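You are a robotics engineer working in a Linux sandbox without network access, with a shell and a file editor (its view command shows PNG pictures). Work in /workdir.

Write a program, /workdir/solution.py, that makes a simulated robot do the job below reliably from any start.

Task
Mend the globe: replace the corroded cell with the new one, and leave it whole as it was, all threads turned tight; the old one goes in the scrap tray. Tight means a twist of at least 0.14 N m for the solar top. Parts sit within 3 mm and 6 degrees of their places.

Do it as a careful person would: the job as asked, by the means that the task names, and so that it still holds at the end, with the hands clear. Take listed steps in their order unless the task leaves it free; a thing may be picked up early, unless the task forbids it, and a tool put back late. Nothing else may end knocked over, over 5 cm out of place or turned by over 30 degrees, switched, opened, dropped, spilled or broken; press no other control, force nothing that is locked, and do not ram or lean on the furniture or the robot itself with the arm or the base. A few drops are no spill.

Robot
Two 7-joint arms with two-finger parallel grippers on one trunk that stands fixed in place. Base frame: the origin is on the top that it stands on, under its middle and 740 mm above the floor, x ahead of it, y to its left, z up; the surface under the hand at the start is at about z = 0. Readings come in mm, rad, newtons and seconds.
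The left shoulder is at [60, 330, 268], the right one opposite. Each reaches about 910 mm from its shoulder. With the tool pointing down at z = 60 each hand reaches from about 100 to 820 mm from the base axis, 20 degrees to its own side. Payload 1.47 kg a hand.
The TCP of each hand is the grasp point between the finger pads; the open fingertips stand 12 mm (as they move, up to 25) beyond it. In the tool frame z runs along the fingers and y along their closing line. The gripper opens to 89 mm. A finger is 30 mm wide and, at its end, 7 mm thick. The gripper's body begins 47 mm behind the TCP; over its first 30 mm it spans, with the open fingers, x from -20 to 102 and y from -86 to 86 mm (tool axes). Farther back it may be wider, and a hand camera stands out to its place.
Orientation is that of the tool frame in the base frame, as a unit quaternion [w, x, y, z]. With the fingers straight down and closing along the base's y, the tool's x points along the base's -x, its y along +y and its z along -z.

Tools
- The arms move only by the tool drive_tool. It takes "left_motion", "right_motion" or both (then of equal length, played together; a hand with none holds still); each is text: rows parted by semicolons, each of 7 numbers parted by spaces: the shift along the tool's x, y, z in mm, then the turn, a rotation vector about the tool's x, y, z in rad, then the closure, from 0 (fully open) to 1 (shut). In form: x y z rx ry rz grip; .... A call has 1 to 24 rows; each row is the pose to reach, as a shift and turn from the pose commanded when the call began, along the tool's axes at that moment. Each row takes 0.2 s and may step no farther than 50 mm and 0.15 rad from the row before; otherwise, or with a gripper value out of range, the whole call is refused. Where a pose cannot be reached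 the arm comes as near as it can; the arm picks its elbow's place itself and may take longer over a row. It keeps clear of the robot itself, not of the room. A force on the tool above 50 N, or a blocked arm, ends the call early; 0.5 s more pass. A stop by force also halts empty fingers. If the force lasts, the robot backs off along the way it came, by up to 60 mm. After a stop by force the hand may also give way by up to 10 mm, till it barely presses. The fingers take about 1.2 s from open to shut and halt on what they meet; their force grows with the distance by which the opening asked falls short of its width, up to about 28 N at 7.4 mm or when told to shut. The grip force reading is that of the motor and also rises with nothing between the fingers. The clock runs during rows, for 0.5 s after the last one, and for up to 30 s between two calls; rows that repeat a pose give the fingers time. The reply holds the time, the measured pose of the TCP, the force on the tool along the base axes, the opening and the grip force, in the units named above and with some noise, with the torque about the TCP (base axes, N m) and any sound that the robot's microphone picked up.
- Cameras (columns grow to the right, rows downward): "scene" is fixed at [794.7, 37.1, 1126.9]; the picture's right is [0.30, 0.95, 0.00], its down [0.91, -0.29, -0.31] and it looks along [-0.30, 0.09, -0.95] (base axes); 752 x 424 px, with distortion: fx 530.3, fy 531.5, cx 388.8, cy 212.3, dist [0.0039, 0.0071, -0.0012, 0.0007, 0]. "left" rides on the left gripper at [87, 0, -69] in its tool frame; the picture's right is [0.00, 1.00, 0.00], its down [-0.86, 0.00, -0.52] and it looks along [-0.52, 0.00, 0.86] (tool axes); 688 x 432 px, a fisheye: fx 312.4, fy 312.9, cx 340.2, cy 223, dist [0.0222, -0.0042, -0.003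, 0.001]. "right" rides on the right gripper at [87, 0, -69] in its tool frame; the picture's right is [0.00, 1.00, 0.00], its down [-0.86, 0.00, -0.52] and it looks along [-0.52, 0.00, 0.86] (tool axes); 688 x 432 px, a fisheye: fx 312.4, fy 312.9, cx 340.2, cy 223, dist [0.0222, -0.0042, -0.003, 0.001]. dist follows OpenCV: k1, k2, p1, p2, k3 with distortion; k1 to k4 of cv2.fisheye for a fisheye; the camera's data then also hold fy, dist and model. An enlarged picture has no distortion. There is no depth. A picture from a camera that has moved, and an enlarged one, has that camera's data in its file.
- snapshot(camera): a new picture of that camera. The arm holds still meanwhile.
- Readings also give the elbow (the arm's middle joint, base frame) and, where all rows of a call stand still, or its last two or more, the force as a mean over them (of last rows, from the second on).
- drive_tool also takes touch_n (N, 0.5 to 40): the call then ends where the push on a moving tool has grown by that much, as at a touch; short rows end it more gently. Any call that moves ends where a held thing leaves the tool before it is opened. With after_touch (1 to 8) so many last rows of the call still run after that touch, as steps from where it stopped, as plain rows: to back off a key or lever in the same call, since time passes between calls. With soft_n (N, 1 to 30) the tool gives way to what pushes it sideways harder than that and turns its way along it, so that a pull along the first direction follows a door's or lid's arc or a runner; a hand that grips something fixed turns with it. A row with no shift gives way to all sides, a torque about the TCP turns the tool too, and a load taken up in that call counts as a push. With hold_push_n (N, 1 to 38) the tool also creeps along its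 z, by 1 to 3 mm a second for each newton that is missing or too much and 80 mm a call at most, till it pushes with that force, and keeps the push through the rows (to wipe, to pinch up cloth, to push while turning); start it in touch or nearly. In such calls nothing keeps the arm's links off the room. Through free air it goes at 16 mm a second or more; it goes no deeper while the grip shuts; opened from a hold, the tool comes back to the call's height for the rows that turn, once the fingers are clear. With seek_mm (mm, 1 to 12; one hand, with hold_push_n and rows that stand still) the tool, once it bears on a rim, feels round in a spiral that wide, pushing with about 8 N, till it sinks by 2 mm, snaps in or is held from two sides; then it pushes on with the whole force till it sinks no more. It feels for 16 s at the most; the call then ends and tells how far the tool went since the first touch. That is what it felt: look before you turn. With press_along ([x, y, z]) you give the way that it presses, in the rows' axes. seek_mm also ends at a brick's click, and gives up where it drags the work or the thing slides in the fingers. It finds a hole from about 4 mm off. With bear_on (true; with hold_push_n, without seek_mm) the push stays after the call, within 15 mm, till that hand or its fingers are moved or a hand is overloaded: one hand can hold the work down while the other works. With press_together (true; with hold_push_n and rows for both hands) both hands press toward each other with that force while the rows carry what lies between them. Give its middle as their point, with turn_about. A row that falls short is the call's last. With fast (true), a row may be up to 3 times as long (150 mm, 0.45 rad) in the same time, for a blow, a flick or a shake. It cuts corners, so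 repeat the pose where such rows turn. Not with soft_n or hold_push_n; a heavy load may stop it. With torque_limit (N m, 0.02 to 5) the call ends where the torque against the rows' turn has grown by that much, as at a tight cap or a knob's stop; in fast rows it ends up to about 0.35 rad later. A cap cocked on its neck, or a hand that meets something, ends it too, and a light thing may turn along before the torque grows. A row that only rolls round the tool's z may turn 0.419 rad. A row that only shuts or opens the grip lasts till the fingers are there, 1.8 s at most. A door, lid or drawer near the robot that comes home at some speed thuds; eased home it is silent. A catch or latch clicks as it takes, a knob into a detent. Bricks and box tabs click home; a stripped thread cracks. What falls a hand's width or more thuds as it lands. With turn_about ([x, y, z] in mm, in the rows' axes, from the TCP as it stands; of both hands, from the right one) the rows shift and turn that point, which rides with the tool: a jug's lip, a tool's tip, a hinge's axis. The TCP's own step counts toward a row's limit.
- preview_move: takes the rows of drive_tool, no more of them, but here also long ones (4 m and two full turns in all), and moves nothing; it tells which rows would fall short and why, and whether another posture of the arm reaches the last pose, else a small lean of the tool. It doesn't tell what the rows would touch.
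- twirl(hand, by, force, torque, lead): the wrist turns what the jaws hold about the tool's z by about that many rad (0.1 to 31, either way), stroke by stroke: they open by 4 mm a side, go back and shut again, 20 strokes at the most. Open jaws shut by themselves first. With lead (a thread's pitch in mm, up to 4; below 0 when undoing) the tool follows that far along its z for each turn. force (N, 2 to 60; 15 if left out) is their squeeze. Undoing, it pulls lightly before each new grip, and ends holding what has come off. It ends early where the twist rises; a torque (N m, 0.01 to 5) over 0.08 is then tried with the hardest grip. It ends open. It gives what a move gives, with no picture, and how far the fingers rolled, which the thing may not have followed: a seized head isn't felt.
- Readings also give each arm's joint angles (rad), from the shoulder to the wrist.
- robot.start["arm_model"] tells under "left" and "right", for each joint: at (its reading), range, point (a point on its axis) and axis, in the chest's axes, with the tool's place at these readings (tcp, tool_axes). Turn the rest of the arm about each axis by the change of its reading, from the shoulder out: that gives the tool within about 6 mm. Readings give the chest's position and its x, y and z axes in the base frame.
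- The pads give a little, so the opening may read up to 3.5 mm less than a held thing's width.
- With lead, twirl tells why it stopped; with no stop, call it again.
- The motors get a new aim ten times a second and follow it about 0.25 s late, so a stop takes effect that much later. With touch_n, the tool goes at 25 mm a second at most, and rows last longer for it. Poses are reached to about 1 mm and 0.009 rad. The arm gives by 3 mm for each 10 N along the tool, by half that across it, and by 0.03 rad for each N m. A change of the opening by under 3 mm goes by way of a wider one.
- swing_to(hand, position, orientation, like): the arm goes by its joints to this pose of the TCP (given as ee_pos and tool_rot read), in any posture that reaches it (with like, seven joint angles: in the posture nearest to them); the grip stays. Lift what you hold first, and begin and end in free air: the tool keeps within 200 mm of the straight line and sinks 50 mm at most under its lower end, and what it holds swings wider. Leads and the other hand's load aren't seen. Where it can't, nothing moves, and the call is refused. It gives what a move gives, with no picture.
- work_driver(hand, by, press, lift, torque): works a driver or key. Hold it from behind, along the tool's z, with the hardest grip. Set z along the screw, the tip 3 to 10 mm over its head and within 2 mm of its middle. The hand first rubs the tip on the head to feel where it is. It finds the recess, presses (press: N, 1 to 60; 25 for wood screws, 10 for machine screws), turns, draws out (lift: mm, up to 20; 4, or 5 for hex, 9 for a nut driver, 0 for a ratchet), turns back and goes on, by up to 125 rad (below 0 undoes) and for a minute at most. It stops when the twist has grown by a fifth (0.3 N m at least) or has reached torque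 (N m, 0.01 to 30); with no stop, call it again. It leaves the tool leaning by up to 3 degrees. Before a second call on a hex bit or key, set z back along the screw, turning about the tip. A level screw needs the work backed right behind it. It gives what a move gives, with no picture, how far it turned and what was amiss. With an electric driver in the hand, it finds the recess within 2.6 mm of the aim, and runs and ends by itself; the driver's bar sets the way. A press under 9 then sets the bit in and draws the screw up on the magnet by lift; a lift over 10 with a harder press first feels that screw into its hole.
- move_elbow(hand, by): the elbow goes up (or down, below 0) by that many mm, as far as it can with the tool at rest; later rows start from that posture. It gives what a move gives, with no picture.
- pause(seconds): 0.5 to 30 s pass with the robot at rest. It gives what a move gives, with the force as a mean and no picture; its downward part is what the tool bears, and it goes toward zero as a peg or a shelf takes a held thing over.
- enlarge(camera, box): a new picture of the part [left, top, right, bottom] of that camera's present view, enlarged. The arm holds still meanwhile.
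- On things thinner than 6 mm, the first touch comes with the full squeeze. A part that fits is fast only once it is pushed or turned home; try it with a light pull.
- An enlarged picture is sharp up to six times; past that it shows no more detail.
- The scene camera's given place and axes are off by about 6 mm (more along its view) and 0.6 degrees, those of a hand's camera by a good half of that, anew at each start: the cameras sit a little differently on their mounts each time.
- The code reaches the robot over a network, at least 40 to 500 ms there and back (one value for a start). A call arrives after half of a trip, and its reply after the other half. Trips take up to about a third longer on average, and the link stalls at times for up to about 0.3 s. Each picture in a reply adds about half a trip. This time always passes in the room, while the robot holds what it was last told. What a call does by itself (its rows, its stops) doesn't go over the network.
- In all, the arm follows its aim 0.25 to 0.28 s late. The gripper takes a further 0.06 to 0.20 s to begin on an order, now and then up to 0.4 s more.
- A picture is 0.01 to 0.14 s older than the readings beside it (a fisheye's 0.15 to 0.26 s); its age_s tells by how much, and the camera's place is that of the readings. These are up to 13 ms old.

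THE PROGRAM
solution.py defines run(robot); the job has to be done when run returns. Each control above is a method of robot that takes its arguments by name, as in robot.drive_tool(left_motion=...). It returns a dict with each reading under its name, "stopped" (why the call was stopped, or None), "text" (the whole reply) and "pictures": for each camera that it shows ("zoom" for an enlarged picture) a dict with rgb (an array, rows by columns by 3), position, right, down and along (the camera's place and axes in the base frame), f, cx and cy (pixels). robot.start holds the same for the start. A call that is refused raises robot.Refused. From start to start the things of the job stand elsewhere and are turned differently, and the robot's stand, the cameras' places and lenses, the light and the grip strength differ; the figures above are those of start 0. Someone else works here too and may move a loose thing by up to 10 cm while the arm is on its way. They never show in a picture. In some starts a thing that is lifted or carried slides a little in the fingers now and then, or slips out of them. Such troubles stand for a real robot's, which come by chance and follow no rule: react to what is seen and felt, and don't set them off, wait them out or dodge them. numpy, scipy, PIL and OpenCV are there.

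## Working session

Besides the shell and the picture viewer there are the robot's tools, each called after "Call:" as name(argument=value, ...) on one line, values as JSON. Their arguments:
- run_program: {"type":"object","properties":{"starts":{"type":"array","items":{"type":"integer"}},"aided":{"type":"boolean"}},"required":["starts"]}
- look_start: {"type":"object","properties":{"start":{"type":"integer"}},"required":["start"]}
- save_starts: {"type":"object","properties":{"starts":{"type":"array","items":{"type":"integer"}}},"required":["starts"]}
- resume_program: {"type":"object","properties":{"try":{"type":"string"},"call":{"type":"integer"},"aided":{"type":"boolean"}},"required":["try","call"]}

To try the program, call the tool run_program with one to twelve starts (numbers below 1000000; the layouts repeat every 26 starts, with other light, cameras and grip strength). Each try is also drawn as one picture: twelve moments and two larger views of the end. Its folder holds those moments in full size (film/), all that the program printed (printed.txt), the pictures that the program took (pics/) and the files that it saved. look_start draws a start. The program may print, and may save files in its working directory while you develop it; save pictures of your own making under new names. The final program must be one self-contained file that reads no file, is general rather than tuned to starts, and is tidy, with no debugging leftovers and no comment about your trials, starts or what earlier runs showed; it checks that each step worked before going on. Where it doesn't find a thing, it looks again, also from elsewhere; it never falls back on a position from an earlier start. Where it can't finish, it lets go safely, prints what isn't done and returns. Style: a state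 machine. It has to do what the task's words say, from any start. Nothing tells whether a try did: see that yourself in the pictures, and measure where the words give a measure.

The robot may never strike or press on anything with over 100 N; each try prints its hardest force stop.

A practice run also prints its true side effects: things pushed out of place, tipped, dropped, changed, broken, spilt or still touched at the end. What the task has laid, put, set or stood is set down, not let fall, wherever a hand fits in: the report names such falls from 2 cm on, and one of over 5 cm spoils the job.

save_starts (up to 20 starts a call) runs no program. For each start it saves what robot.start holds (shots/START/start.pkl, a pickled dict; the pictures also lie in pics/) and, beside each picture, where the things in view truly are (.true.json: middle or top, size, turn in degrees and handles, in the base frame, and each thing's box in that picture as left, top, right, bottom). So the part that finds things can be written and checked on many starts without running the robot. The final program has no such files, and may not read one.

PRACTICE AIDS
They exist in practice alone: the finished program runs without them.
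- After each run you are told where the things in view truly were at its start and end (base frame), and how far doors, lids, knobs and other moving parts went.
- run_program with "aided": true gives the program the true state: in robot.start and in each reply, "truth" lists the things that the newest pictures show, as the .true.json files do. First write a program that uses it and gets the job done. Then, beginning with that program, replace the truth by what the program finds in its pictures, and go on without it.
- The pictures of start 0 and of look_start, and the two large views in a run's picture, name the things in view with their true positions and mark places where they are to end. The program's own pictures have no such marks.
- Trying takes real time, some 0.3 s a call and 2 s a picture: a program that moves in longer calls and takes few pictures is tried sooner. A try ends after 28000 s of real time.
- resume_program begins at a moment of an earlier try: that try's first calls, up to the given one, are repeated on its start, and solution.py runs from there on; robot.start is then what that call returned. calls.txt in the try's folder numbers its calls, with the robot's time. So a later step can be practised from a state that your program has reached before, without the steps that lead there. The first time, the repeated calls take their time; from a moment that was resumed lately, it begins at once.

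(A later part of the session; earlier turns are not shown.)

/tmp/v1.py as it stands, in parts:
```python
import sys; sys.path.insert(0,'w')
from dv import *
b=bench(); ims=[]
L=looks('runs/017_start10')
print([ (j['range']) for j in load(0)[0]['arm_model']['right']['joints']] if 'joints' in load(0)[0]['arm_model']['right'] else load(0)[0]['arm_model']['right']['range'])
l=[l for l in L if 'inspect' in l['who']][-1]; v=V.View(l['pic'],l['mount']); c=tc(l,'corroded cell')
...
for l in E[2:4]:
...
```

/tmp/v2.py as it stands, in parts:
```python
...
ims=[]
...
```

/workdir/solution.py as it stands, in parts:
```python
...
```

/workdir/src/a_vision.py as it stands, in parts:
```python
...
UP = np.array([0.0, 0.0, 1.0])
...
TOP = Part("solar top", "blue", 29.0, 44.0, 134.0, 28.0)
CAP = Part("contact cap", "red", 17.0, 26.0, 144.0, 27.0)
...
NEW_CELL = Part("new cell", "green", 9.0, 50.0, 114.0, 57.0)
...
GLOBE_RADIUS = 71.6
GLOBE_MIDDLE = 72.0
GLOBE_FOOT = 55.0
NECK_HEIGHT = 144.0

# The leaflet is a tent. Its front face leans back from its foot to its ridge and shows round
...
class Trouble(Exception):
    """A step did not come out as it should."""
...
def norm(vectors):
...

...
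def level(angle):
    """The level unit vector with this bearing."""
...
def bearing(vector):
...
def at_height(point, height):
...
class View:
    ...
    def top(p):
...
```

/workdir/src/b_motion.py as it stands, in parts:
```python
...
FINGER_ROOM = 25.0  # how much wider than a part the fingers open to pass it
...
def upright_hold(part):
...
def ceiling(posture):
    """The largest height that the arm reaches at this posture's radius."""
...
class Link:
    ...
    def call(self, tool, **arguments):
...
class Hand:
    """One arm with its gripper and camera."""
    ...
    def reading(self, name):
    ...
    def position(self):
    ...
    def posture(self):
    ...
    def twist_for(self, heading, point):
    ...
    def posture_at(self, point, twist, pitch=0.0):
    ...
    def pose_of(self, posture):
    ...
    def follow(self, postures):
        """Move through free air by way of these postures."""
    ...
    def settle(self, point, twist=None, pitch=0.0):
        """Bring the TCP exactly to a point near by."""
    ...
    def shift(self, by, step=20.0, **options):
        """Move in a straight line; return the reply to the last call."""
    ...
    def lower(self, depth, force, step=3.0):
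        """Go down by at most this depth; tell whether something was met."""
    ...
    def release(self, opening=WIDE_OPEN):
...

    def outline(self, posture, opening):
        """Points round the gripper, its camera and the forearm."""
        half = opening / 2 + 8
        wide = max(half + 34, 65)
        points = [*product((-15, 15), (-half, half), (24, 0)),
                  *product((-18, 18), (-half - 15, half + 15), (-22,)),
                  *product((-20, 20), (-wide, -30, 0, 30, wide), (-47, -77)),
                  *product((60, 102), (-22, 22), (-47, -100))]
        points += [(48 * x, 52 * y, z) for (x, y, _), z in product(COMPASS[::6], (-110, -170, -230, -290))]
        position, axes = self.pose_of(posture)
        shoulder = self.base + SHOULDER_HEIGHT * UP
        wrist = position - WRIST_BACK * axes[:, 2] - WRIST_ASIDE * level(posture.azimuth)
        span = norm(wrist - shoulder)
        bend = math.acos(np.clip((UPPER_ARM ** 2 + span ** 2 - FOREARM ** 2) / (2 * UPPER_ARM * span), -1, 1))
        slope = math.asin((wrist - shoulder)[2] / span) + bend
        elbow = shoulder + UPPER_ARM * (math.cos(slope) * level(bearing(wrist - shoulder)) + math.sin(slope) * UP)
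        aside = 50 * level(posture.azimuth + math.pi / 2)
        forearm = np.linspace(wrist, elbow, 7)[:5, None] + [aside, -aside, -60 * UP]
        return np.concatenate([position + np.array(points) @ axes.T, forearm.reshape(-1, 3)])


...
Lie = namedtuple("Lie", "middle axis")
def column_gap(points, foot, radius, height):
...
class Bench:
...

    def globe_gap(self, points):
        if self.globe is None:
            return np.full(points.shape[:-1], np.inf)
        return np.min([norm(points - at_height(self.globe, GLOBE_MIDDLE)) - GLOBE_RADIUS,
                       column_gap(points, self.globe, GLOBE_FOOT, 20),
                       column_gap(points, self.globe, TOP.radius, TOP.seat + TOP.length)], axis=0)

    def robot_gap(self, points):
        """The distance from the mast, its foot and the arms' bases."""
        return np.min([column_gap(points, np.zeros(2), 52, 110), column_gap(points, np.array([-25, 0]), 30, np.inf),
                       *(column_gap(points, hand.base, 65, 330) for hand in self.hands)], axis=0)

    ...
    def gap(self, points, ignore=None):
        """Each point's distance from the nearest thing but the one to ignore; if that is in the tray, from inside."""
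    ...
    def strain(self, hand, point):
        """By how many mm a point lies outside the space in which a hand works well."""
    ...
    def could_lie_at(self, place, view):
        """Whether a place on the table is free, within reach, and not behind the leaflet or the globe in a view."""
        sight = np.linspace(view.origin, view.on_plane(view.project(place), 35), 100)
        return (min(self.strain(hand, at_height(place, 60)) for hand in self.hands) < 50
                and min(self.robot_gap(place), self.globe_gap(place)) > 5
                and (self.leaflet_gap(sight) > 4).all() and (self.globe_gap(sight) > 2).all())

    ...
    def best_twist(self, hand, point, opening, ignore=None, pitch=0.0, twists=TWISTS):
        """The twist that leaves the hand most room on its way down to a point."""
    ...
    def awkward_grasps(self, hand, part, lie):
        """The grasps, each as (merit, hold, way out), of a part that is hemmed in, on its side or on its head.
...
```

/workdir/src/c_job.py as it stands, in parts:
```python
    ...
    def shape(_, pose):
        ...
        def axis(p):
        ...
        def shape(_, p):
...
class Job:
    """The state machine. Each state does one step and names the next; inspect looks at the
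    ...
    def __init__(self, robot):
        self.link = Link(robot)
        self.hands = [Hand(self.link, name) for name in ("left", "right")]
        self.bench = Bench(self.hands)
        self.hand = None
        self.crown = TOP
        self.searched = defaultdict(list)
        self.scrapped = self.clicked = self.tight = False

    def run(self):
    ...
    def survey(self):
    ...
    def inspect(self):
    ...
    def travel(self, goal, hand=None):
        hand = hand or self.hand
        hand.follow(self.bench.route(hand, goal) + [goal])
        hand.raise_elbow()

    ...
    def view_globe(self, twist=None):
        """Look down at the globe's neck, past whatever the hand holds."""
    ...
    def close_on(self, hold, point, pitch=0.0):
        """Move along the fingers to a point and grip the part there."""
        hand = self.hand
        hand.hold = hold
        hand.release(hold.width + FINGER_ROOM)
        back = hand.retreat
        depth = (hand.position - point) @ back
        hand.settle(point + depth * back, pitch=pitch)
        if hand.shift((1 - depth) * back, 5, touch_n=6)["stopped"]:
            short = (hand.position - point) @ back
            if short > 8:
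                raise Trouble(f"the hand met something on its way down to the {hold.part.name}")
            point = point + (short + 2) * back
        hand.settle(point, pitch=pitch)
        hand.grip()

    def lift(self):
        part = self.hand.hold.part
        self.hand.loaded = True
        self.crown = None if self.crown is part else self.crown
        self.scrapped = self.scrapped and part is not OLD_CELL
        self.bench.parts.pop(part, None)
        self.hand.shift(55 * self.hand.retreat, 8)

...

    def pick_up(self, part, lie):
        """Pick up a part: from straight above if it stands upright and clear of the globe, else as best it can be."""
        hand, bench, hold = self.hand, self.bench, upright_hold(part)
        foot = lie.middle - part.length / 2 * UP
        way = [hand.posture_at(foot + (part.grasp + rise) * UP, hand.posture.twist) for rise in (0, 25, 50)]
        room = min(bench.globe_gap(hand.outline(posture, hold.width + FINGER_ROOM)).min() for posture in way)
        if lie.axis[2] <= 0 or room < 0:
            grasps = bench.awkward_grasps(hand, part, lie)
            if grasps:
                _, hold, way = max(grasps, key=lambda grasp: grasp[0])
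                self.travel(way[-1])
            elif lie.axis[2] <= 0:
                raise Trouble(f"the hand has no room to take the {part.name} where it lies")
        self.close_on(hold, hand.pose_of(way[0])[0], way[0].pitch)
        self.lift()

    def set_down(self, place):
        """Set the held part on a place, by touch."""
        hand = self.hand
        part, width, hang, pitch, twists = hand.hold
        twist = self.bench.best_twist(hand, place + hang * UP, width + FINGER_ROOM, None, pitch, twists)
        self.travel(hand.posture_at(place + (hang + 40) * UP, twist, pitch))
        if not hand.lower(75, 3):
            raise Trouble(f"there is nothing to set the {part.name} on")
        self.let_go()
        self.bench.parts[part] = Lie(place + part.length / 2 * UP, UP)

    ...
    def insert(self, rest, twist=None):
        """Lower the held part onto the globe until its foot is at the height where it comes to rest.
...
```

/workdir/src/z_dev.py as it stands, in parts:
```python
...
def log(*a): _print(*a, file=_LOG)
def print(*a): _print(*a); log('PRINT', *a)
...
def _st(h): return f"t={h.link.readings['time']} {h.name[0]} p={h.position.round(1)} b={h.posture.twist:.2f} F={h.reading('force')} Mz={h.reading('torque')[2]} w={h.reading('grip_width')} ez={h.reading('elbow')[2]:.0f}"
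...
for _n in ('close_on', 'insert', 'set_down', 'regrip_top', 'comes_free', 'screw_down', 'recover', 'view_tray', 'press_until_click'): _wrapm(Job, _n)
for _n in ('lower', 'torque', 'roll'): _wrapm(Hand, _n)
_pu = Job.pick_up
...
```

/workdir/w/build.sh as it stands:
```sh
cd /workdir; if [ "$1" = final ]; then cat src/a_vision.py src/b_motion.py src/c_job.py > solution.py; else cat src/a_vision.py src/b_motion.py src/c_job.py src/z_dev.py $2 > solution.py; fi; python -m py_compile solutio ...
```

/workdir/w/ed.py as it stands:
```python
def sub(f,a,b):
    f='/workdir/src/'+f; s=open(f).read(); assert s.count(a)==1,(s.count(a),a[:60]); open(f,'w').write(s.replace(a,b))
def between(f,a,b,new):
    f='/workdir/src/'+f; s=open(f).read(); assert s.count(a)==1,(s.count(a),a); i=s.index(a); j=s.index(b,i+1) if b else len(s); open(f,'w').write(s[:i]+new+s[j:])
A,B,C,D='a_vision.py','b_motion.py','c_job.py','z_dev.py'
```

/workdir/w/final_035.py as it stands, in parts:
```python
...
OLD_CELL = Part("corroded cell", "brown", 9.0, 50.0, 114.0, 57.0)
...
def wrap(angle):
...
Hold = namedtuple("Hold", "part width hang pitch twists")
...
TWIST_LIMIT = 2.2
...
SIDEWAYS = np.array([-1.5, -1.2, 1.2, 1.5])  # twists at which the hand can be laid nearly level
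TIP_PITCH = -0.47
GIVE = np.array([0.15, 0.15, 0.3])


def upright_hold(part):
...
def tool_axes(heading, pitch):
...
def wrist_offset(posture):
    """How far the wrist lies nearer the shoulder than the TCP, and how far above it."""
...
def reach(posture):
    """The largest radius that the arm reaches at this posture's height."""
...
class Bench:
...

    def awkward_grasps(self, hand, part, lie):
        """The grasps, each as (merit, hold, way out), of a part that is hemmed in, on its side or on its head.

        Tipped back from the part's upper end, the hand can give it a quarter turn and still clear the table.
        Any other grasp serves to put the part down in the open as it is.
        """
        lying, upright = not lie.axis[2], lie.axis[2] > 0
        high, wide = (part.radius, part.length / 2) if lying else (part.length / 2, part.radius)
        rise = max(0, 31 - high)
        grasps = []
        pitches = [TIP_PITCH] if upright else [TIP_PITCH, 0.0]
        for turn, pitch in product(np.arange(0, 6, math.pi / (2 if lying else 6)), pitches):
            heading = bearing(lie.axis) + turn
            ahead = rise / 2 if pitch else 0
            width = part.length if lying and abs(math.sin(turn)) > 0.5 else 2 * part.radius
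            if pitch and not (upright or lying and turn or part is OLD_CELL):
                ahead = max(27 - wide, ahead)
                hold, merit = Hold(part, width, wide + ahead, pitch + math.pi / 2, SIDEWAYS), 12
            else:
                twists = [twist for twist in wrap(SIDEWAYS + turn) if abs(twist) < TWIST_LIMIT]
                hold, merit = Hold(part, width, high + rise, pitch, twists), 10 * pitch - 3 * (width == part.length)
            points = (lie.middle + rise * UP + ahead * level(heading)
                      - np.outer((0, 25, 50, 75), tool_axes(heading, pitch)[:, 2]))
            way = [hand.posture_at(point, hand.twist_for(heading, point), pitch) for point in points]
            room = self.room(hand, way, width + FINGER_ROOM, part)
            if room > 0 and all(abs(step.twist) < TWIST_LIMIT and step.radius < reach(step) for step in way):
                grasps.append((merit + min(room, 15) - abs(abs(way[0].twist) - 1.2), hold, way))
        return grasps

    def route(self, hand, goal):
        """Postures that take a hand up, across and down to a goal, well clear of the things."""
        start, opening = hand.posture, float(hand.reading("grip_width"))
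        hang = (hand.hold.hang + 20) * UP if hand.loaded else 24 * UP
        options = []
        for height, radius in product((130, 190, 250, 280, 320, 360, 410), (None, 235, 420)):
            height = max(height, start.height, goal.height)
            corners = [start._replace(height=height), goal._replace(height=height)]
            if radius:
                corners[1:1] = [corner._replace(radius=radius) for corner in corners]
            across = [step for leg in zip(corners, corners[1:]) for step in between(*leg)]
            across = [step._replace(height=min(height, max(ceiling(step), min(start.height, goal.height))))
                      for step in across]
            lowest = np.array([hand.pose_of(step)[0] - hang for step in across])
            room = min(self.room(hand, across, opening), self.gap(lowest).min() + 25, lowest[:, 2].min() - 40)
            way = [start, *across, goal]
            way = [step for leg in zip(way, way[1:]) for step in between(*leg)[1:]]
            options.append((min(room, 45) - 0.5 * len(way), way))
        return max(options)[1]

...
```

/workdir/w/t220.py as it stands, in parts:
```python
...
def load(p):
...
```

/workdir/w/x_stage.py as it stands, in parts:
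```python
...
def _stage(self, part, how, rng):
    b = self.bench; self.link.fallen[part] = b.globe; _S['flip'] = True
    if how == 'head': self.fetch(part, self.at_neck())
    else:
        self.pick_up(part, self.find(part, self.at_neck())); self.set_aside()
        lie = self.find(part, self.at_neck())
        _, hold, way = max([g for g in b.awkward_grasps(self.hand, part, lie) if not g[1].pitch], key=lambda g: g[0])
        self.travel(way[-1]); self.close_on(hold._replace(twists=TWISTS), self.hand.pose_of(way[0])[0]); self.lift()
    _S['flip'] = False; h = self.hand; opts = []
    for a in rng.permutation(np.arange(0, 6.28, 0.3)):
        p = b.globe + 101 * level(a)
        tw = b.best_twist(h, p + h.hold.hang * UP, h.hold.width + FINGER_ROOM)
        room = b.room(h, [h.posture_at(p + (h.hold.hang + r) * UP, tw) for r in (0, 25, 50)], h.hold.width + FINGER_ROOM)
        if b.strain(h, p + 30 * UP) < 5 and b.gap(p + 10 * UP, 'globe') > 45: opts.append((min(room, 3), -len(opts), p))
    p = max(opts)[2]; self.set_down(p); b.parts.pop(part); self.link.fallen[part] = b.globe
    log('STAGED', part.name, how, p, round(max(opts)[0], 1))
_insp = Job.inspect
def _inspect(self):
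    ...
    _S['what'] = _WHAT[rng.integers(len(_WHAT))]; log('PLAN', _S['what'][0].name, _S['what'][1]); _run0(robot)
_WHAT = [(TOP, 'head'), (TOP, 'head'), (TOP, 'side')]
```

```bash
cd /workdir && cat > w/x_probe.py <<'E'

def run(robot):
    job = Job(robot); _J.append(job)
    job.survey(); job.inspect(); h, b = job.hand, job.bench
    az = h.posture_at(b.globe, 0).azimuth; out = level(az - math.pi / 2 * h.side)
    def probe(name, dist, heading, opening, floor):
        job.view_globe(); p = b.globe + dist * out
        h.release(opening); job.travel(h.posture_at(at_height(p, 240), h.twist_for(heading, p)))
        h.settle(at_height(p, 215 if dist < 80 else 170 if name == 'side' else 120))
        met = h.lower(h.position[2] - floor, 2.5, step=3); f = h.reading('force')
        print(name, dist, 'met' if met else 'free', round(h.position[2], 1), f, round(norm((h.position - b.globe)[:2]), 1))
        h.shift((240 - h.position[2]) * UP)
    for d in (52, 62, 72, 79): probe('tip', d, bearing(out) - math.pi / 2 * -h.side, 0.0, 60)
    for d in (94, 100, 106, 112, 120): probe('back', d, bearing(out), 83.0, 30)
    for d in (115, 130, 145): probe('side', d, bearing(out) - math.pi / 2 * -h.side, 59.0, 30)
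E
sh w/build.sh dev w/x_probe.py
```

```text
1649 solution.py
```

Call:
run_program(starts=[18], aided=true)

```text
start 18: the program ran to its end; ended at 328 s after 162 calls; force stops 0; side effects: none; picture: runs/042_start18/film.png
truly, at the start (base frame, mm): globe lantern middle [453.0, -30.0, 72.0], turned 43.0 degrees; new cell middle [617.0, 125.0, 25.0], turned -17.0 degrees; solar top middle [453.0, -30.0, 156.0], turned 43.0 degrees; scrap tray top [226.0, -74.0, 4.0], turned 65.0 degrees; cell board middle [543.0, 254.0, 12.0], turned 17.0 degrees; scrap tray middle [226.0, -74.0, 14.0], turned 65.0 degrees
truly, at the end (base frame, mm): globe lantern middle [453.0, -30.0, 72.0], turned 43.0 degrees; new cell middle [617.0, 125.0, 25.0], turned -17.0 degrees; solar top middle [453.0, -30.0, 156.0], turned 43.0 degrees; scrap tray top [226.0, -74.0, 4.0], turned 65.0 degrees; globe lantern leaflet middle [495.0, 515.0, 133.0], turned 53.0 degrees; scrap tray middle [226.0, -74.0, 14.0], turned 65.0 degrees
tip 52 met 152.7 [ 1.1 -0.4 -0.2] 51.8
tip 62 met 146.0 [ 0.1 -1.   0.6] 61.3
tip 72 met 144.0 [-1.2  0.1  0.2] 71.7
tip 79 met 142.4 [-0.6  0.2 -0.4] 77.8
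back 94 met 52.3 [ 0.4 -0.7  0.6] 95.4
back 100 met 45.1 [-0.6 -0.1  0.7] 101.9
back 106 met 40.5 [-0.2  0.  -0.1] 106.5
back 112 met 35.3 [ 0.1  0.2 -0.5] 110.8
back 120 free 30.3 [-0.7  0.3 -0.2] 119.7
side 115 met 83.1 [-0.8 -0.3  0. ] 116.1
side 130 met 69.5 [ 0.7 -1.5  1.1] 127.8
side 145 met 34.6 [ 1.9 -1.6  0.6] 146.3
```

```bash
cd /workdir && python - <<'E'
import sys; sys.path.insert(0,'w')
from ed import *
sub(A,'GLOBE_FOOT = 55.0\n','GLOBE_FOOT = 55.0\nGLOBE_SHOULDER = 119.0\n')
between(B,'    def globe_gap(','    def robot_gap(','''    def shell_gap(self, points):
        """The distance from the globe's ball, foot and top."""
        return np.min([norm(points - at_height(self.globe, GLOBE_MIDDLE)) - GLOBE_RADIUS,
                       column_gap(points, self.globe, GLOBE_FOOT, 20),
                       column_gap(points, self.globe, TOP.radius, TOP.seat + TOP.length)], axis=0)

    def globe_gap(self, points):
        """The distance from the space that the hand leaves to the globe: its full girth up to its shoulder."""
        if self.globe is None:
            return np.full(points.shape[:-1], np.inf)
        return np.minimum(self.shell_gap(points), column_gap(points, self.globe, GLOBE_RADIUS, GLOBE_SHOULDER))

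''')
sub(B,'min(self.robot_gap(place), self.globe_gap(place)) > 5','min(self.robot_gap(place), self.shell_gap(place)) > 5')
sub(B,'(self.globe_gap(sight) > 2).all()','(self.shell_gap(sight) > 2).all()')
sub(B,'(-110, -170, -230, -290))]','(-82, -125, -175, -230, -290))]')
sub(B,'''    def outline(self''','''    def unwind_shoulder(self):
        """If the shoulder has wound itself round towards its stop, rise into free air and swing it back."""
        facing = self.side * self.posture.azimuth
        if abs(self.reading("joint angles")[0] - facing) > 1.5:
            for _ in range(12):
                rise = min(ceiling(self.posture), 350) - self.position[2]
                if rise > 5:
                    self.shift(rise * UP)
            self.link.call("swing_to", hand=self.name, position=self.position.tolist(),
                           orientation=self.reading("tool_rot").tolist(),
                           like=[facing, 0, 0, *self.reading("joint angles")[3:].tolist()])

    def outline(self''')
sub(C,'''        hand = hand or self.hand
        hand.follow(''','''        hand = hand or self.hand
        hand.unwind_shoulder()
        hand.follow(''')
sub(C,'''        self.searched = defaultdict(list)
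''','''        self.searched = defaultdict(list)
        self.balks = 0
''')
sub(C,'''            if short > 8:
''','''            if short > 8:
                self.balks += 1
''')
sub(C,'''        self.hand.loaded = True
''','''        self.hand.loaded, self.balks = True, 0
''')
between(C,'    def pick_up(','    def set_down(','''    def pick_up(self, part, lie):
        """Pick up a part: from straight above if it stands upright and clear of the globe, else as best it can be.

        Each time that the hand is balked, it takes the next best grasp.
        """
        hand, bench, hold = self.hand, self.bench, upright_hold(part)
        foot = lie.middle - part.length / 2 * UP
        way = [hand.posture_at(foot + (part.grasp + rise) * UP, hand.posture.twist) for rise in (0, 25, 50)]
        room = min(bench.globe_gap(hand.outline(posture, hold.width + FINGER_ROOM)).min() for posture in way)
        if lie.axis[2] <= 0 or room < 0 or self.balks > 1:
            grasps = sorted(bench.awkward_grasps(hand, part, lie), key=lambda grasp: -grasp[0])
            if grasps:
                _, hold, way = grasps[self.balks % len(grasps)]
                self.travel(way[-1])
            elif lie.axis[2] <= 0:
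                raise Trouble(f"the hand has no room to take the {part.name} where it lies")
        self.close_on(hold, hand.pose_of(way[0])[0], way[0].pitch)
        self.lift()

''')
E
sh w/build.sh final; cat > w/t_feas.py <<'E'
import sys; sys.path.insert(0,'/workdir'); sys.path.insert(0,'/workdir/w')
import pickle, numpy as np, util, math, importlib.util
def mod(p):
    s=importlib.util.spec_from_file_location('m',p); m=importlib.util.module_from_spec(s); s.loader.exec_module(m); return m
S=mod(sys.argv[1]); UP=S.UP
class R: pass
def job(k):
    r=R(); r.start,T=util.load(k); j=S.Job(r); b=j.bench; b.globe=T['globe lantern']['c']*[1,1,0]
    t=T.get('globe lantern leaflet')
    if t: y=math.radians(t['yaw']); b.leaflet=np.r_[(t['c']-96*S.level(np.array(y+math.pi/2)))[:2],y]
    for box in (S.TRAY,S.BOARD):
        if box.name in T: b.boxes[box]=np.r_[T[box.name]['c'][:2],math.radians(T[box.name]['yaw'])]
    return j,T
if __name__=='__main__':
  o=[]
  for k in range(26):
    j,T=job(k); b=j.bench; c=T['new cell']['c']; p=S.at_height(c,c[2]-25+57); h=min(j.hands,key=lambda h:b.strain(h,p))
    tw=b.best_twist(h,p,43,S.NEW_CELL); way=[h.posture_at(p+r*UP,tw) for r in (0,25,50)]
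    o.append(f"{k}: d{S.norm((c-b.globe)[:2]):.0f} tw{tw:.1f} room{b.room(h,way,43):.0f} g{min(b.globe_gap(h.outline(q,43)).min() for q in way):.0f}")
  print(' | '.join(o))
  rng=np.random.default_rng(0)
  for part,how,ds in ((S.TOP,'lying',(96,102,110,125)),(S.TOP,'head',(101,110,125)),(S.TOP,'up',(101,110)),(S.CAP,'lying',(87,100,115)),(S.CAP,'head',(80,89,100,115)),(S.NEW_CELL,'lying',(70,82,95,110))):
    res=[]
    for d in ds:
        ok=n=0; either=0
        for k in range(0,26,2):
            j,T=job(k); b=j.bench
            for _ in range(4):
                p=b.globe+d*S.level(np.array(rng.uniform(0,6.28))); ax=S.level(np.array(rng.uniform(0,6.28))) if how=='lying' else UP if how=='up' else -UP
                if b.gap(p+10*UP,'globe')<35: continue
                lie=S.Lie(S.at_height(p,part.radius if how=='lying' else part.length/2),ax)
                hs=sorted(j.hands,key=lambda h:b.strain(h,p+30*UP)+0.01*S.norm(p-h.base)); n+=1
                g=[bool(b.strain(h,p+30*UP)<20 and b.awkward_grasps(h,part,lie)) for h in hs]; ok+=g[0]; either+=any(g)
        res.append(f'd{d}: {ok}/{either}/{n}')
    print(part.name,how,res)
E
python w/t_feas.py solution.py
```

```text
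1601 solution.py
0: d308 tw0.0 room109 g151 | 1: d154 tw1.0 room36 g36 | 2: d178 tw1.2 room39 g41 | 3: d165 tw-2.2 room30 g45 | 4: d272 tw-1.0 room36 g131 | 5: d169 tw1.1 room48 g48 | 6: d105 tw1.3 room-13 g13 | 7: d143 tw1.8 room-6 g6 | 8: d197 tw2.1 room-21 g61 | 9: d177 tw0.0 room59 g59 | 10: d141 tw0.0 room22 g22 | 11: d168 tw0.0 room35 g35 | 12: d179 tw1.7 room23 g58 | 13: d156 tw-2.2 room17 g35 | 14: d166 tw0.9 room40 g47 | 15: d148 tw-0.7 room27 g27 | 16: d181 tw-0.9 room44 g44 | 17: d226 tw0.0 room24 g87 | 18: d226 tw0.0 room62 g87 | 19: d160 tw-0.4 room41 g41 | 20: d147 tw1.5 room29 g29 | 21: d170 tw1.2 room50 g50 | 22: d211 tw0.0 room79 g79 | 23: d205 tw-0.2 room35 g73 | 24: d249 tw2.1 room73 g73 | 25: d207 tw-1.2 room19 g52
solar top lying ['d96: 7/14/49', 'd102: 13/16/50', 'd110: 20/26/45', 'd125: 29/32/41']
solar top head ['d101: 24/28/46', 'd110: 25/27/42', 'd125: 38/39/44']
solar top up ['d101: 14/29/46', 'd110: 29/36/46']
contact cap lying ['d87: 3/5/50', 'd100: 16/19/47', 'd115: 15/25/42']
contact cap head ['d80: 8/10/51', 'd89: 27/34/49', 'd100: 32/37/47', 'd115: 38/42/49']
new cell lying ['d70: 0/0/51', 'd82: 6/8/52', 'd95: 15/20/49', 'd110: 24/33/46']
```

```bash
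cd /workdir && python - <<'E'
import sys; sys.path.insert(0,'w')
from ed import *
between(B,'    def awkward_grasps(','    def route(','''    def awkward_grasps(self, hand, part, lie):
        """The grasps, each as (merit, hold, way out), of a part that is hemmed in, on its side or on its head.

        Tipped back from the part's upper end, the hand can give it a quarter turn and still clear the table.
        Any other grasp serves to put the part down in the open as it is.
        """
        lying, upright = not lie.axis[2], lie.axis[2] > 0
        high, wide = (part.radius, part.length / 2) if lying else (part.length / 2, part.radius)
        rise = max(0, 31 - high)
        grasps = []
        pitches = [TIP_PITCH, REACH_PITCH] if upright else [TIP_PITCH, REACH_PITCH, 0.0]
        for turn, skew, pitch in product(np.arange(0, 6, math.pi / (2 if lying else 6)), SKEWS if lying else [0], pitches):
            heading = bearing(lie.axis) + turn + skew
            ahead = -rise * pitch
            width = part.length if lying and abs(math.sin(turn)) > 0.5 else 2 * part.radius
            if pitch < 0 and not (upright or lying and turn or skew or part is OLD_CELL):
                ahead = max(27 - wide, ahead)
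                hold, merit = Hold(part, width, wide + ahead, pitch + math.pi / 2, SIDEWAYS), 12
            else:
                twists = [twist for twist in wrap(SIDEWAYS + turn) if abs(twist) < TWIST_LIMIT]
                hold = Hold(part, width, high + rise, pitch, twists)
                merit = -10 * abs(pitch) - 30 * abs(skew) - 3 * (width == part.length)
            points = (lie.middle + rise * UP + ahead * level(heading)
                      - np.outer((0, 25, 50, 75), tool_axes(heading, min(pitch, 0))[:, 2]))
            way = [hand.posture_at(point, hand.twist_for(heading, point), pitch) for point in points]
            if all(abs(step.twist) < TWIST_LIMIT and wrist_offset(step)[0] + 110 < step.radius < reach(step)
                   for step in way):
                room = self.room(hand, way, width + FINGER_ROOM, part)
                if room > 0:
                    grasps.append((merit + min(room, 15) - abs(abs(way[0].twist) - 1.2), hold, way))
        return grasps

''')
sub(B,'TIP_PITCH = -0.47\n','TIP_PITCH = -0.47\nREACH_PITCH = 0.7\nSKEWS = (0, -0.4, 0.4)\n')
E
sh w/build.sh final
sed 's/^SKEWS = .*/SKEWS = (0,)/' solution.py > w/v1.py; sed 's/^SKEWS = .*/SKEWS = (0,)/; s/^REACH_PITCH = .*/REACH_PITCH = 1.0/' solution.py > w/v2.py
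(python w/t_feas.py w/v1.py > w/o1.txt &); python w/t_feas.py w/v2.py > w/o2.txt; (python w/t_feas.py w/final_035.py > w/o4.txt &);  python w/t_feas.py solution.py > w/o3.txt; echo reach0.7; tail -6 w/o1.txt; echo reach1.0; tail -6 w/o2.txt; echo reach0.7+skew; tail -6 w/o3.txt; echo old; head -1 w/o4.txt
```

```text
1606 solution.py
reach0.7
solar top lying ['d96: 12/15/49', 'd102: 15/18/50', 'd110: 24/27/45', 'd125: 31/32/41']
solar top head ['d101: 33/33/46', 'd110: 29/30/42', 'd125: 39/39/44']
solar top up ['d101: 28/32/46', 'd110: 34/36/46']
contact cap lying ['d87: 5/6/50', 'd100: 21/21/47', 'd115: 29/31/42']
contact cap head ['d80: 11/12/51', 'd89: 37/38/49', 'd100: 38/39/47', 'd115: 45/45/49']
new cell lying ['d70: 1/1/51', 'd82: 6/9/52', 'd95: 23/25/49', 'd110: 35/37/46']
reach1.0
solar top lying ['d96: 12/15/49', 'd102: 15/18/50', 'd110: 24/27/45', 'd125: 32/33/41']
solar top head ['d101: 31/33/46', 'd110: 29/29/42', 'd125: 39/39/44']
solar top up ['d101: 21/30/46', 'd110: 34/36/46']
contact cap lying ['d87: 6/7/50', 'd100: 22/25/47', 'd115: 29/31/42']
contact cap head ['d80: 23/26/51', 'd89: 34/37/49', 'd100: 37/39/47', 'd115: 44/44/49']
new cell lying ['d70: 2/2/51', 'd82: 6/9/52', 'd95: 26/28/49', 'd110: 32/35/46']
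reach0.7+skew
solar top lying ['d96: 29/30/49', 'd102: 33/38/50', 'd110: 35/37/45', 'd125: 35/36/41']
solar top head ['d101: 33/33/46', 'd110: 29/30/42', 'd125: 39/39/44']
solar top up ['d101: 28/32/46', 'd110: 34/36/46']
contact cap lying ['d87: 26/28/50', 'd100: 35/37/47', 'd115: 33/34/42']
contact cap head ['d80: 11/12/51', 'd89: 37/38/49', 'd100: 38/39/47', 'd115: 45/45/49']
new cell lying ['d70: 3/4/51', 'd82: 14/18/52', 'd95: 37/40/49', 'd110: 39/39/46']
old
0: d308 tw0.0 room109 g151 | 1: d154 tw1.0 room42 g60 | 2: d178 tw1.1 room39 g43 | 3: d165 tw-2.2 room30 g60 | 4: d272 tw-1.0 room36 g134 | 5: d169 tw-0.6 room41 g41 | 6: d105 tw1.3 room-13 g19 | 7: d143 tw1.8 room-6 g12 | 8: d197 tw2.1 room-21 g67 | 9: d177 tw0.0 room71 g75 | 10: d141 tw0.0 room49 g49 | 11: d168 tw0.0 room39 g39 | 12: d179 tw-1.5 room23 g23 | 13: d156 tw-2.2 room17 g49 | 14: d166 tw1.1 room44 g52 | 15: d148 tw-2.0 room39 g39 | 16: d181 tw-0.1 room46 g46 | 17: d226 tw0.0 room24 g92 | 18: d226 tw0.0 room62 g91 | 19: d160 tw0.0 room54 g54 | 20: d147 tw1.7 room49 g59 | 21: d170 tw-0.4 room43 g43 | 22: d211 tw0.0 room79 g79 | 23: d205 tw-0.2 room35 g77 | 24: d249 tw2.1 room78 g78 | 25: d207 tw-1.2 room19 g59
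```

```bash
cd /workdir && python - <<'E'
s=open('w/x_stage.py').read()
a=s.index("    for a in rng.permutation"); b=s.index("_insp = Job.inspect")
s=s[:a]+'''    for a in rng.permutation(np.arange(0, 6.28, 0.15)):
        p = b.globe + {TOP: 104, CAP: 97, NEW_CELL: 97}[part] * level(a); tw = rng.uniform(-2, 2)
        room = b.room(h, [h.posture_at(p + (h.hold.hang + r) * UP, tw) for r in (45, 70)], h.hold.width + FINGER_ROOM)
        if b.strain(h, p + 30 * UP) < 5 and b.gap(p + 10 * UP, 'globe') > 45: opts.append((min(room, 0), -len(opts), tw, p))
    _, _, tw, p = max(opts); h.hold = h.hold._replace(twists=[tw]); self.set_down(p); b.parts.pop(part); self.link.fallen[part] = b.globe
    log('STAGED', part.name, how, p, round(max(opts)[0], 1))
'''+s[b:]
s=s.replace("_WHAT = [(TOP, 'head'), (TOP, 'head'), (TOP, 'side')]","_WHAT = [(TOP, 'side'), (TOP, 'side'), (CAP, 'side'), (NEW_CELL, 'side'), (CAP, 'head')]")
open('w/x_stage.py','w').write(s)
import sys; sys.path.insert(0,'w')
from ed import *
sub(C,'''                self.balks += 1
''','')
sub(C,'self.balks = 0','self.attempts = 0')
sub(C,'self.hand.loaded, self.balks = True, 0','self.hand.loaded, self.attempts = True, 0')
sub(C,'Each time that the hand is balked, it takes the next best grasp.','After an attempt that fails, the next best grasp is taken.')
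sub(C,'''        if lie.axis[2] <= 0 or room < 0 or self.balks > 1:
''','''        failed, self.attempts = self.attempts, self.attempts + 1
        if lie.axis[2] <= 0 or room < 0 or failed > 2:
''')
sub(C,'grasps[self.balks % len(grasps)]','grasps[failed % len(grasps)]')
sub(B,'''        pitches = [TIP_PITCH, REACH_PITCH] if upright else [TIP_PITCH, REACH_PITCH, 0.0]
        for turn, skew, pitch in product(np.arange(0, 6, math.pi / (2 if lying else 6)), SKEWS if lying else [0], pitches):
''','''        turns, skews = np.arange(0, 6, math.pi / (2 if lying else 6)), SKEWS if lying else [0]
        for turn, skew, pitch in product(turns, skews, [TIP_PITCH, REACH_PITCH] + [0.0] * (not upright)):
''')
sub(D,"for _n in ('lower', 'torque', 'roll')","""_us = Hand.unwind_shoulder
def _unwind(self):
    j = self.reading('joint angles'); _us(self)
    if abs(j[0] - self.reading('joint angles')[0]) > 0.01: log('   UNWOUND', j, self.reading('joint angles'), self.position)
Hand.unwind_shoulder = _unwind
_gr = Hand.grip
def _grip(self):
    try: _gr(self)
    except Trouble: log('   GRIP', self.hold[1:4], _st(self)); raise
Hand.grip = _grip
for _n in ('lower', 'torque', 'roll')""")
E
sh w/build.sh dev w/x_stage.py
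```

```text
1708 solution.py
```

Call:
run_program(starts=[76,77,78,79,80,81,87,88], aided=true)

```text
start 76: the program ran to its end; ended at 949 s after 530 calls; force stops 0; side effects: none; picture: runs/043_start76/film.png
truly, at the start (base frame, mm): globe lantern middle [486.0, 16.0, 72.0], turned -11.0 degrees; new cell middle [705.0, -102.0, 33.0], turned -8.0 degrees; solar top middle [486.0, 16.0, 156.0], turned -11.0 degrees; scrap tray top [276.0, -88.0, 4.0], turned 1.0 degrees; scrap tray middle [276.0, -88.0, 14.0], turned 1.0 degrees
truly, at the end (base frame, mm): globe lantern middle [486.0, 15.0, 72.0], turned -11.0 degrees; solar top middle [486.0, 15.0, 156.0], turned -24.0 degrees; corroded cell middle [277.0, -89.0, 29.0], turned -51.0 degrees; scrap tray top [276.0, -88.0, 4.0], turned 1.0 degrees
put_in_new_cell: the fingers missed the new cell
The globe is mended: new cell in, cap clicked home, top tight, old cell in the tray.

start 77: the program ran to its end; ended at 864 s after 422 calls; force stops 0; side effects: none; picture: runs/043_start77/film.png
truly, at the start (base frame, mm): globe lantern middle [246.0, 41.0, 72.0], turned 58.0 degrees; new cell middle [386.0, 192.0, 33.0], turned 39.0 degrees; solar top middle [246.0, 41.0, 156.0], turned 58.0 degrees; scrap tray top [84.0, -125.0, 4.0], turned 19.0 degrees; cell board middle [387.0, 231.0, 12.0], turned 40.0 degrees; globe lantern leaflet middle [337.0, 477.0, 133.0], turned 41.0 degrees; scrap tray middle [84.0, -125.0, 14.0], turned 19.0 degrees
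truly, at the end (base frame, mm): globe lantern middle [247.0, 42.0, 72.0], turned 57.0 degrees; new cell middle [247.0, 42.0, 139.0], turned 37.0 degrees; solar top middle [247.0, 42.0, 156.0], turned 12.0 degrees; corroded cell middle [83.0, -125.0, 29.0], turned 77.0 degrees; scrap tray top [84.0, -124.0, 4.0], turned 19.0 degrees; globe lantern leaflet middle [337.0, 477.0, 133.0], turned 41.0 degrees; cell board middle [387.0, 231.0, 12.0], turned 40.0 degrees
The globe is mended: new cell in, cap clicked home, top tight, old cell in the tray.

start 78: the program ran to its end; ended at 935 s after 578 calls; force stops 0; side effects: none; picture: runs/043_start78/film.png
truly, at the start (base frame, mm): globe lantern middle [304.0, 105.0, 72.0], turned 70.0 degrees; new cell middle [600.0, 191.0, 25.0], turned 35.0 degrees; solar top middle [304.0, 105.0, 156.0], turned 70.0 degrees; scrap tray top [212.0, -86.0, 4.0], turned 68.0 degrees; cell board middle [427.0, 244.0, 12.0], turned 77.0 degrees; scrap tray middle [212.0, -86.0, 14.0], turned 68.0 degrees; globe lantern leaflet middle [428.0, 511.0, 133.0], turned 46.0 degrees
truly, at the end (base frame, mm): globe lantern middle [304.0, 105.0, 72.0], turned 70.0 degrees; contact cap middle [304.0, 105.0, 157.0], turned 62.0 degrees; solar top middle [57.0, 54.0, 28.0], turned -133.0 degrees; corroded cell middle [212.0, -85.0, 29.0], turned 68.0 degrees; scrap tray top [212.0, -86.0, 4.0], turned 68.0 degrees; cell board middle [427.0, 244.0, 12.0], turned 77.0 degrees; scrap tray middle [212.0, -86.0, 14.0], turned 68.0 degrees; globe lantern leaflet middle [428.0, 511.0, 133.0], turned 46.0 degrees
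put_on_top: the hand met something on its way down to the solar top
put_on_top: the solar top is nowhere to be seen
put_on_top: the solar top is nowhere to be seen
put_on_top: the solar top is nowhere to be seen
put_on_top: the solar top is nowhere to be seen
put_on_top: the solar top is nowhere to be seen
Not finished: the solar top is not screwed tight

start 79: the program ran to its end; ended at 1208 s after 713 calls; force stops 0; side effects: none; picture: runs/043_start79/film.png
truly, at the start (base frame, mm): globe lantern middle [256.0, 100.0, 72.0], turned 70.0 degrees; new cell middle [358.0, 215.0, 25.0], turned -3.0 degrees; solar top middle [256.0, 100.0, 156.0], turned 70.0 degrees; scrap tray top [143.0, -63.0, 4.0], turned 60.0 degrees; globe lantern leaflet middle [322.0, 526.0, 133.0], turned 59.0 degrees; cell board middle [471.0, 239.0, 12.0], turned 32.0 degrees; scrap tray middle [143.0, -63.0, 14.0], turned 60.0 degrees
truly, at the end (base frame, mm): globe lantern middle [257.0, 100.0, 72.0], turned 70.0 degrees; new cell middle [257.0, 100.0, 139.0], turned 68.0 degrees; contact cap middle [571.0, 91.0, 13.0], turned -126.0 degrees; solar top middle [440.0, 11.0, 22.0], turned 32.0 degrees; corroded cell middle [142.0, -65.0, 29.0], turned 65.0 degrees; scrap tray top [143.0, -63.0, 4.0], turned 60.0 degrees; scrap tray middle [143.0, -63.0, 14.0], turned 60.0 degrees; cell board middle [471.0, 239.0, 12.0], turned 32.0 degrees; globe lantern leaflet middle [322.0, 526.0, 133.0], turned 59.0 degrees
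inspect: the fingers missed the new cell
press_on_cap: the contact cap does not go into its place
while clearing the hand: the contact cap slipped out of the hand
press_on_cap: the contact cap does not go into its place
press_on_cap: the contact cap does not go into its place
press_on_cap: the contact cap slipped out of the hand
press_on_cap: the contact cap does not go into its place
press_on_cap: the contact cap does not go into its place
Not finished: the new cell is not in place under its cap; the solar top is not screwed tight

start 80: the program ran to its end; ended at 676 s after 438 calls; force stops 0; side effects: none; picture: runs/043_start80/film.png
truly, at the start (base frame, mm): globe lantern middle [454.0, 111.0, 72.0], turned 61.0 degrees; new cell middle [315.0, 222.0, 25.0], turned 38.0 degrees; solar top middle [454.0, 111.0, 156.0], turned 61.0 degrees; scrap tray top [191.0, 25.0, 4.0], turned 37.0 degrees; globe lantern leaflet middle [390.0, 531.0, 133.0], turned 56.0 degrees; cell board middle [533.0, 310.0, 12.0], turned 29.0 degrees
truly, at the end (base frame, mm): globe lantern middle [455.0, 111.0, 72.0], turned 60.0 degrees; solar top middle [455.0, 111.0, 156.0], turned -59.0 degrees; corroded cell middle [191.0, 26.0, 29.0], turned 24.0 degrees; scrap tray top [191.0, 25.0, 4.0], turned 37.0 degrees; globe lantern leaflet middle [390.0, 531.0, 133.0], turned 56.0 degrees; cell board middle [533.0, 310.0, 12.0], turned 29.0 degrees
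The globe is mended: new cell in, cap clicked home, top tight, old cell in the tray.

start 81: the program ran to its end; ended at 890 s after 507 calls; force stops 0; side effects: none; picture: runs/043_start81/film.png
truly, at the start (base frame, mm): globe lantern middle [307.0, -13.0, 72.0], turned 33.0 degrees; new cell middle [176.0, 88.0, 25.0], turned -97.0 degrees; solar top middle [307.0, -13.0, 156.0], turned 33.0 degrees; scrap tray top [105.0, -108.0, 4.0], turned 63.0 degrees; cell board middle [424.0, 138.0, 12.0], turned 45.0 degrees; globe lantern leaflet middle [377.0, 407.0, 133.0], turned 45.0 degrees
truly, at the end (base frame, mm): globe lantern middle [308.0, -14.0, 72.0], turned 33.0 degrees; solar top middle [308.0, -14.0, 156.0], turned -95.0 degrees; corroded cell middle [104.0, -111.0, 29.0], turned 60.0 degrees; scrap tray top [105.0, -108.0, 4.0], turned 63.0 degrees; globe lantern leaflet middle [377.0, 407.0, 133.0], turned 45.0 degrees
press_on_cap: the contact cap slipped out of the hand
press_on_cap: the contact cap slipped out of the hand
The globe is mended: new cell in, cap clicked home, top tight, old cell in the tray.

start 87: the program ran to its end; ended at 497 s after 305 calls; force stops 0; side effects: none; picture: runs/043_start87/film.png
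truly, at the start (base frame, mm): globe lantern middle [376.0, 150.0, 72.0], turned 45.0 degrees; new cell middle [502.0, 25.0, 25.0], turned 157.0 degrees; solar top middle [376.0, 150.0, 156.0], turned 45.0 degrees; scrap tray top [245.0, -39.0, 4.0], turned 61.0 degrees; globe lantern leaflet middle [474.0, 509.0, 133.0], turned 30.0 degrees; cell board middle [565.0, 204.0, 12.0], turned 37.0 degrees; scrap tray middle [245.0, -39.0, 14.0], turned 61.0 degrees
truly, at the end (base frame, mm): globe lantern middle [377.0, 148.0, 72.0], turned 48.0 degrees; new cell middle [359.0, 247.0, 9.0], turned -170.0 degrees; contact cap middle [610.0, 359.0, 13.0], turned 86.0 degrees; solar top middle [421.0, -100.0, 22.0], turned 15.0 degrees; corroded cell middle [244.0, -40.0, 29.0], turned 14.0 degrees; scrap tray top [245.0, -39.0, 4.0], turned 61.0 degrees; scrap tray middle [245.0, -39.0, 14.0], turned 61.0 degrees; cell board middle [565.0, 204.0, 12.0], turned 37.0 degrees; globe lantern leaflet middle [474.0, 509.0, 133.0], turned 30.0 degrees
pull_off_cap: the contact cap slipped out of the hand
put_in_new_cell: the hand has no room to take the new cell where it lies
put_in_new_cell: the hand has no room to take the new cell where it lies
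put_in_new_cell: the hand has no room to take the new cell where it lies
put_in_new_cell: the hand has no room to take the new cell where it lies
put_in_new_cell: the hand has no room to take the new cell where it lies
put_in_new_cell: the hand has no room to take the new cell where it lies
Not finished: the new cell is not in place under its cap; the solar top is not screwed tight

start 88: the program ran to its end; ended at 819 s after 453 calls; force stops 0; side effects: none; picture: runs/043_start88/film.png
truly, at the start (base frame, mm): globe lantern middle [336.0, 95.0, 72.0], turned 98.0 degrees; new cell middle [464.0, 37.0, 25.0], turned 0.0 degrees; solar top middle [336.0, 95.0, 156.0], turned 98.0 degrees; scrap tray top [246.0, -89.0, 4.0], turned 48.0 degrees; cell board middle [506.0, 239.0, 12.0], turned 32.0 degrees; globe lantern leaflet middle [462.0, 494.0, 133.0], turned 52.0 degrees; scrap tray middle [246.0, -89.0, 14.0], turned 48.0 degrees
truly, at the end (base frame, mm): globe lantern middle [336.0, 95.0, 72.0], turned 98.0 degrees; new cell middle [337.0, 95.0, 139.0], turned 36.0 degrees; solar top middle [336.0, 95.0, 156.0], turned -150.0 degrees; corroded cell middle [246.0, -91.0, 29.0], turned 86.0 degrees; scrap tray top [246.0, -89.0, 4.0], turned 48.0 degrees; globe lantern leaflet middle [462.0, 494.0, 133.0], turned 52.0 degrees
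The globe is mended: new cell in, cap clicked home, top tight, old cell in the tray.
```

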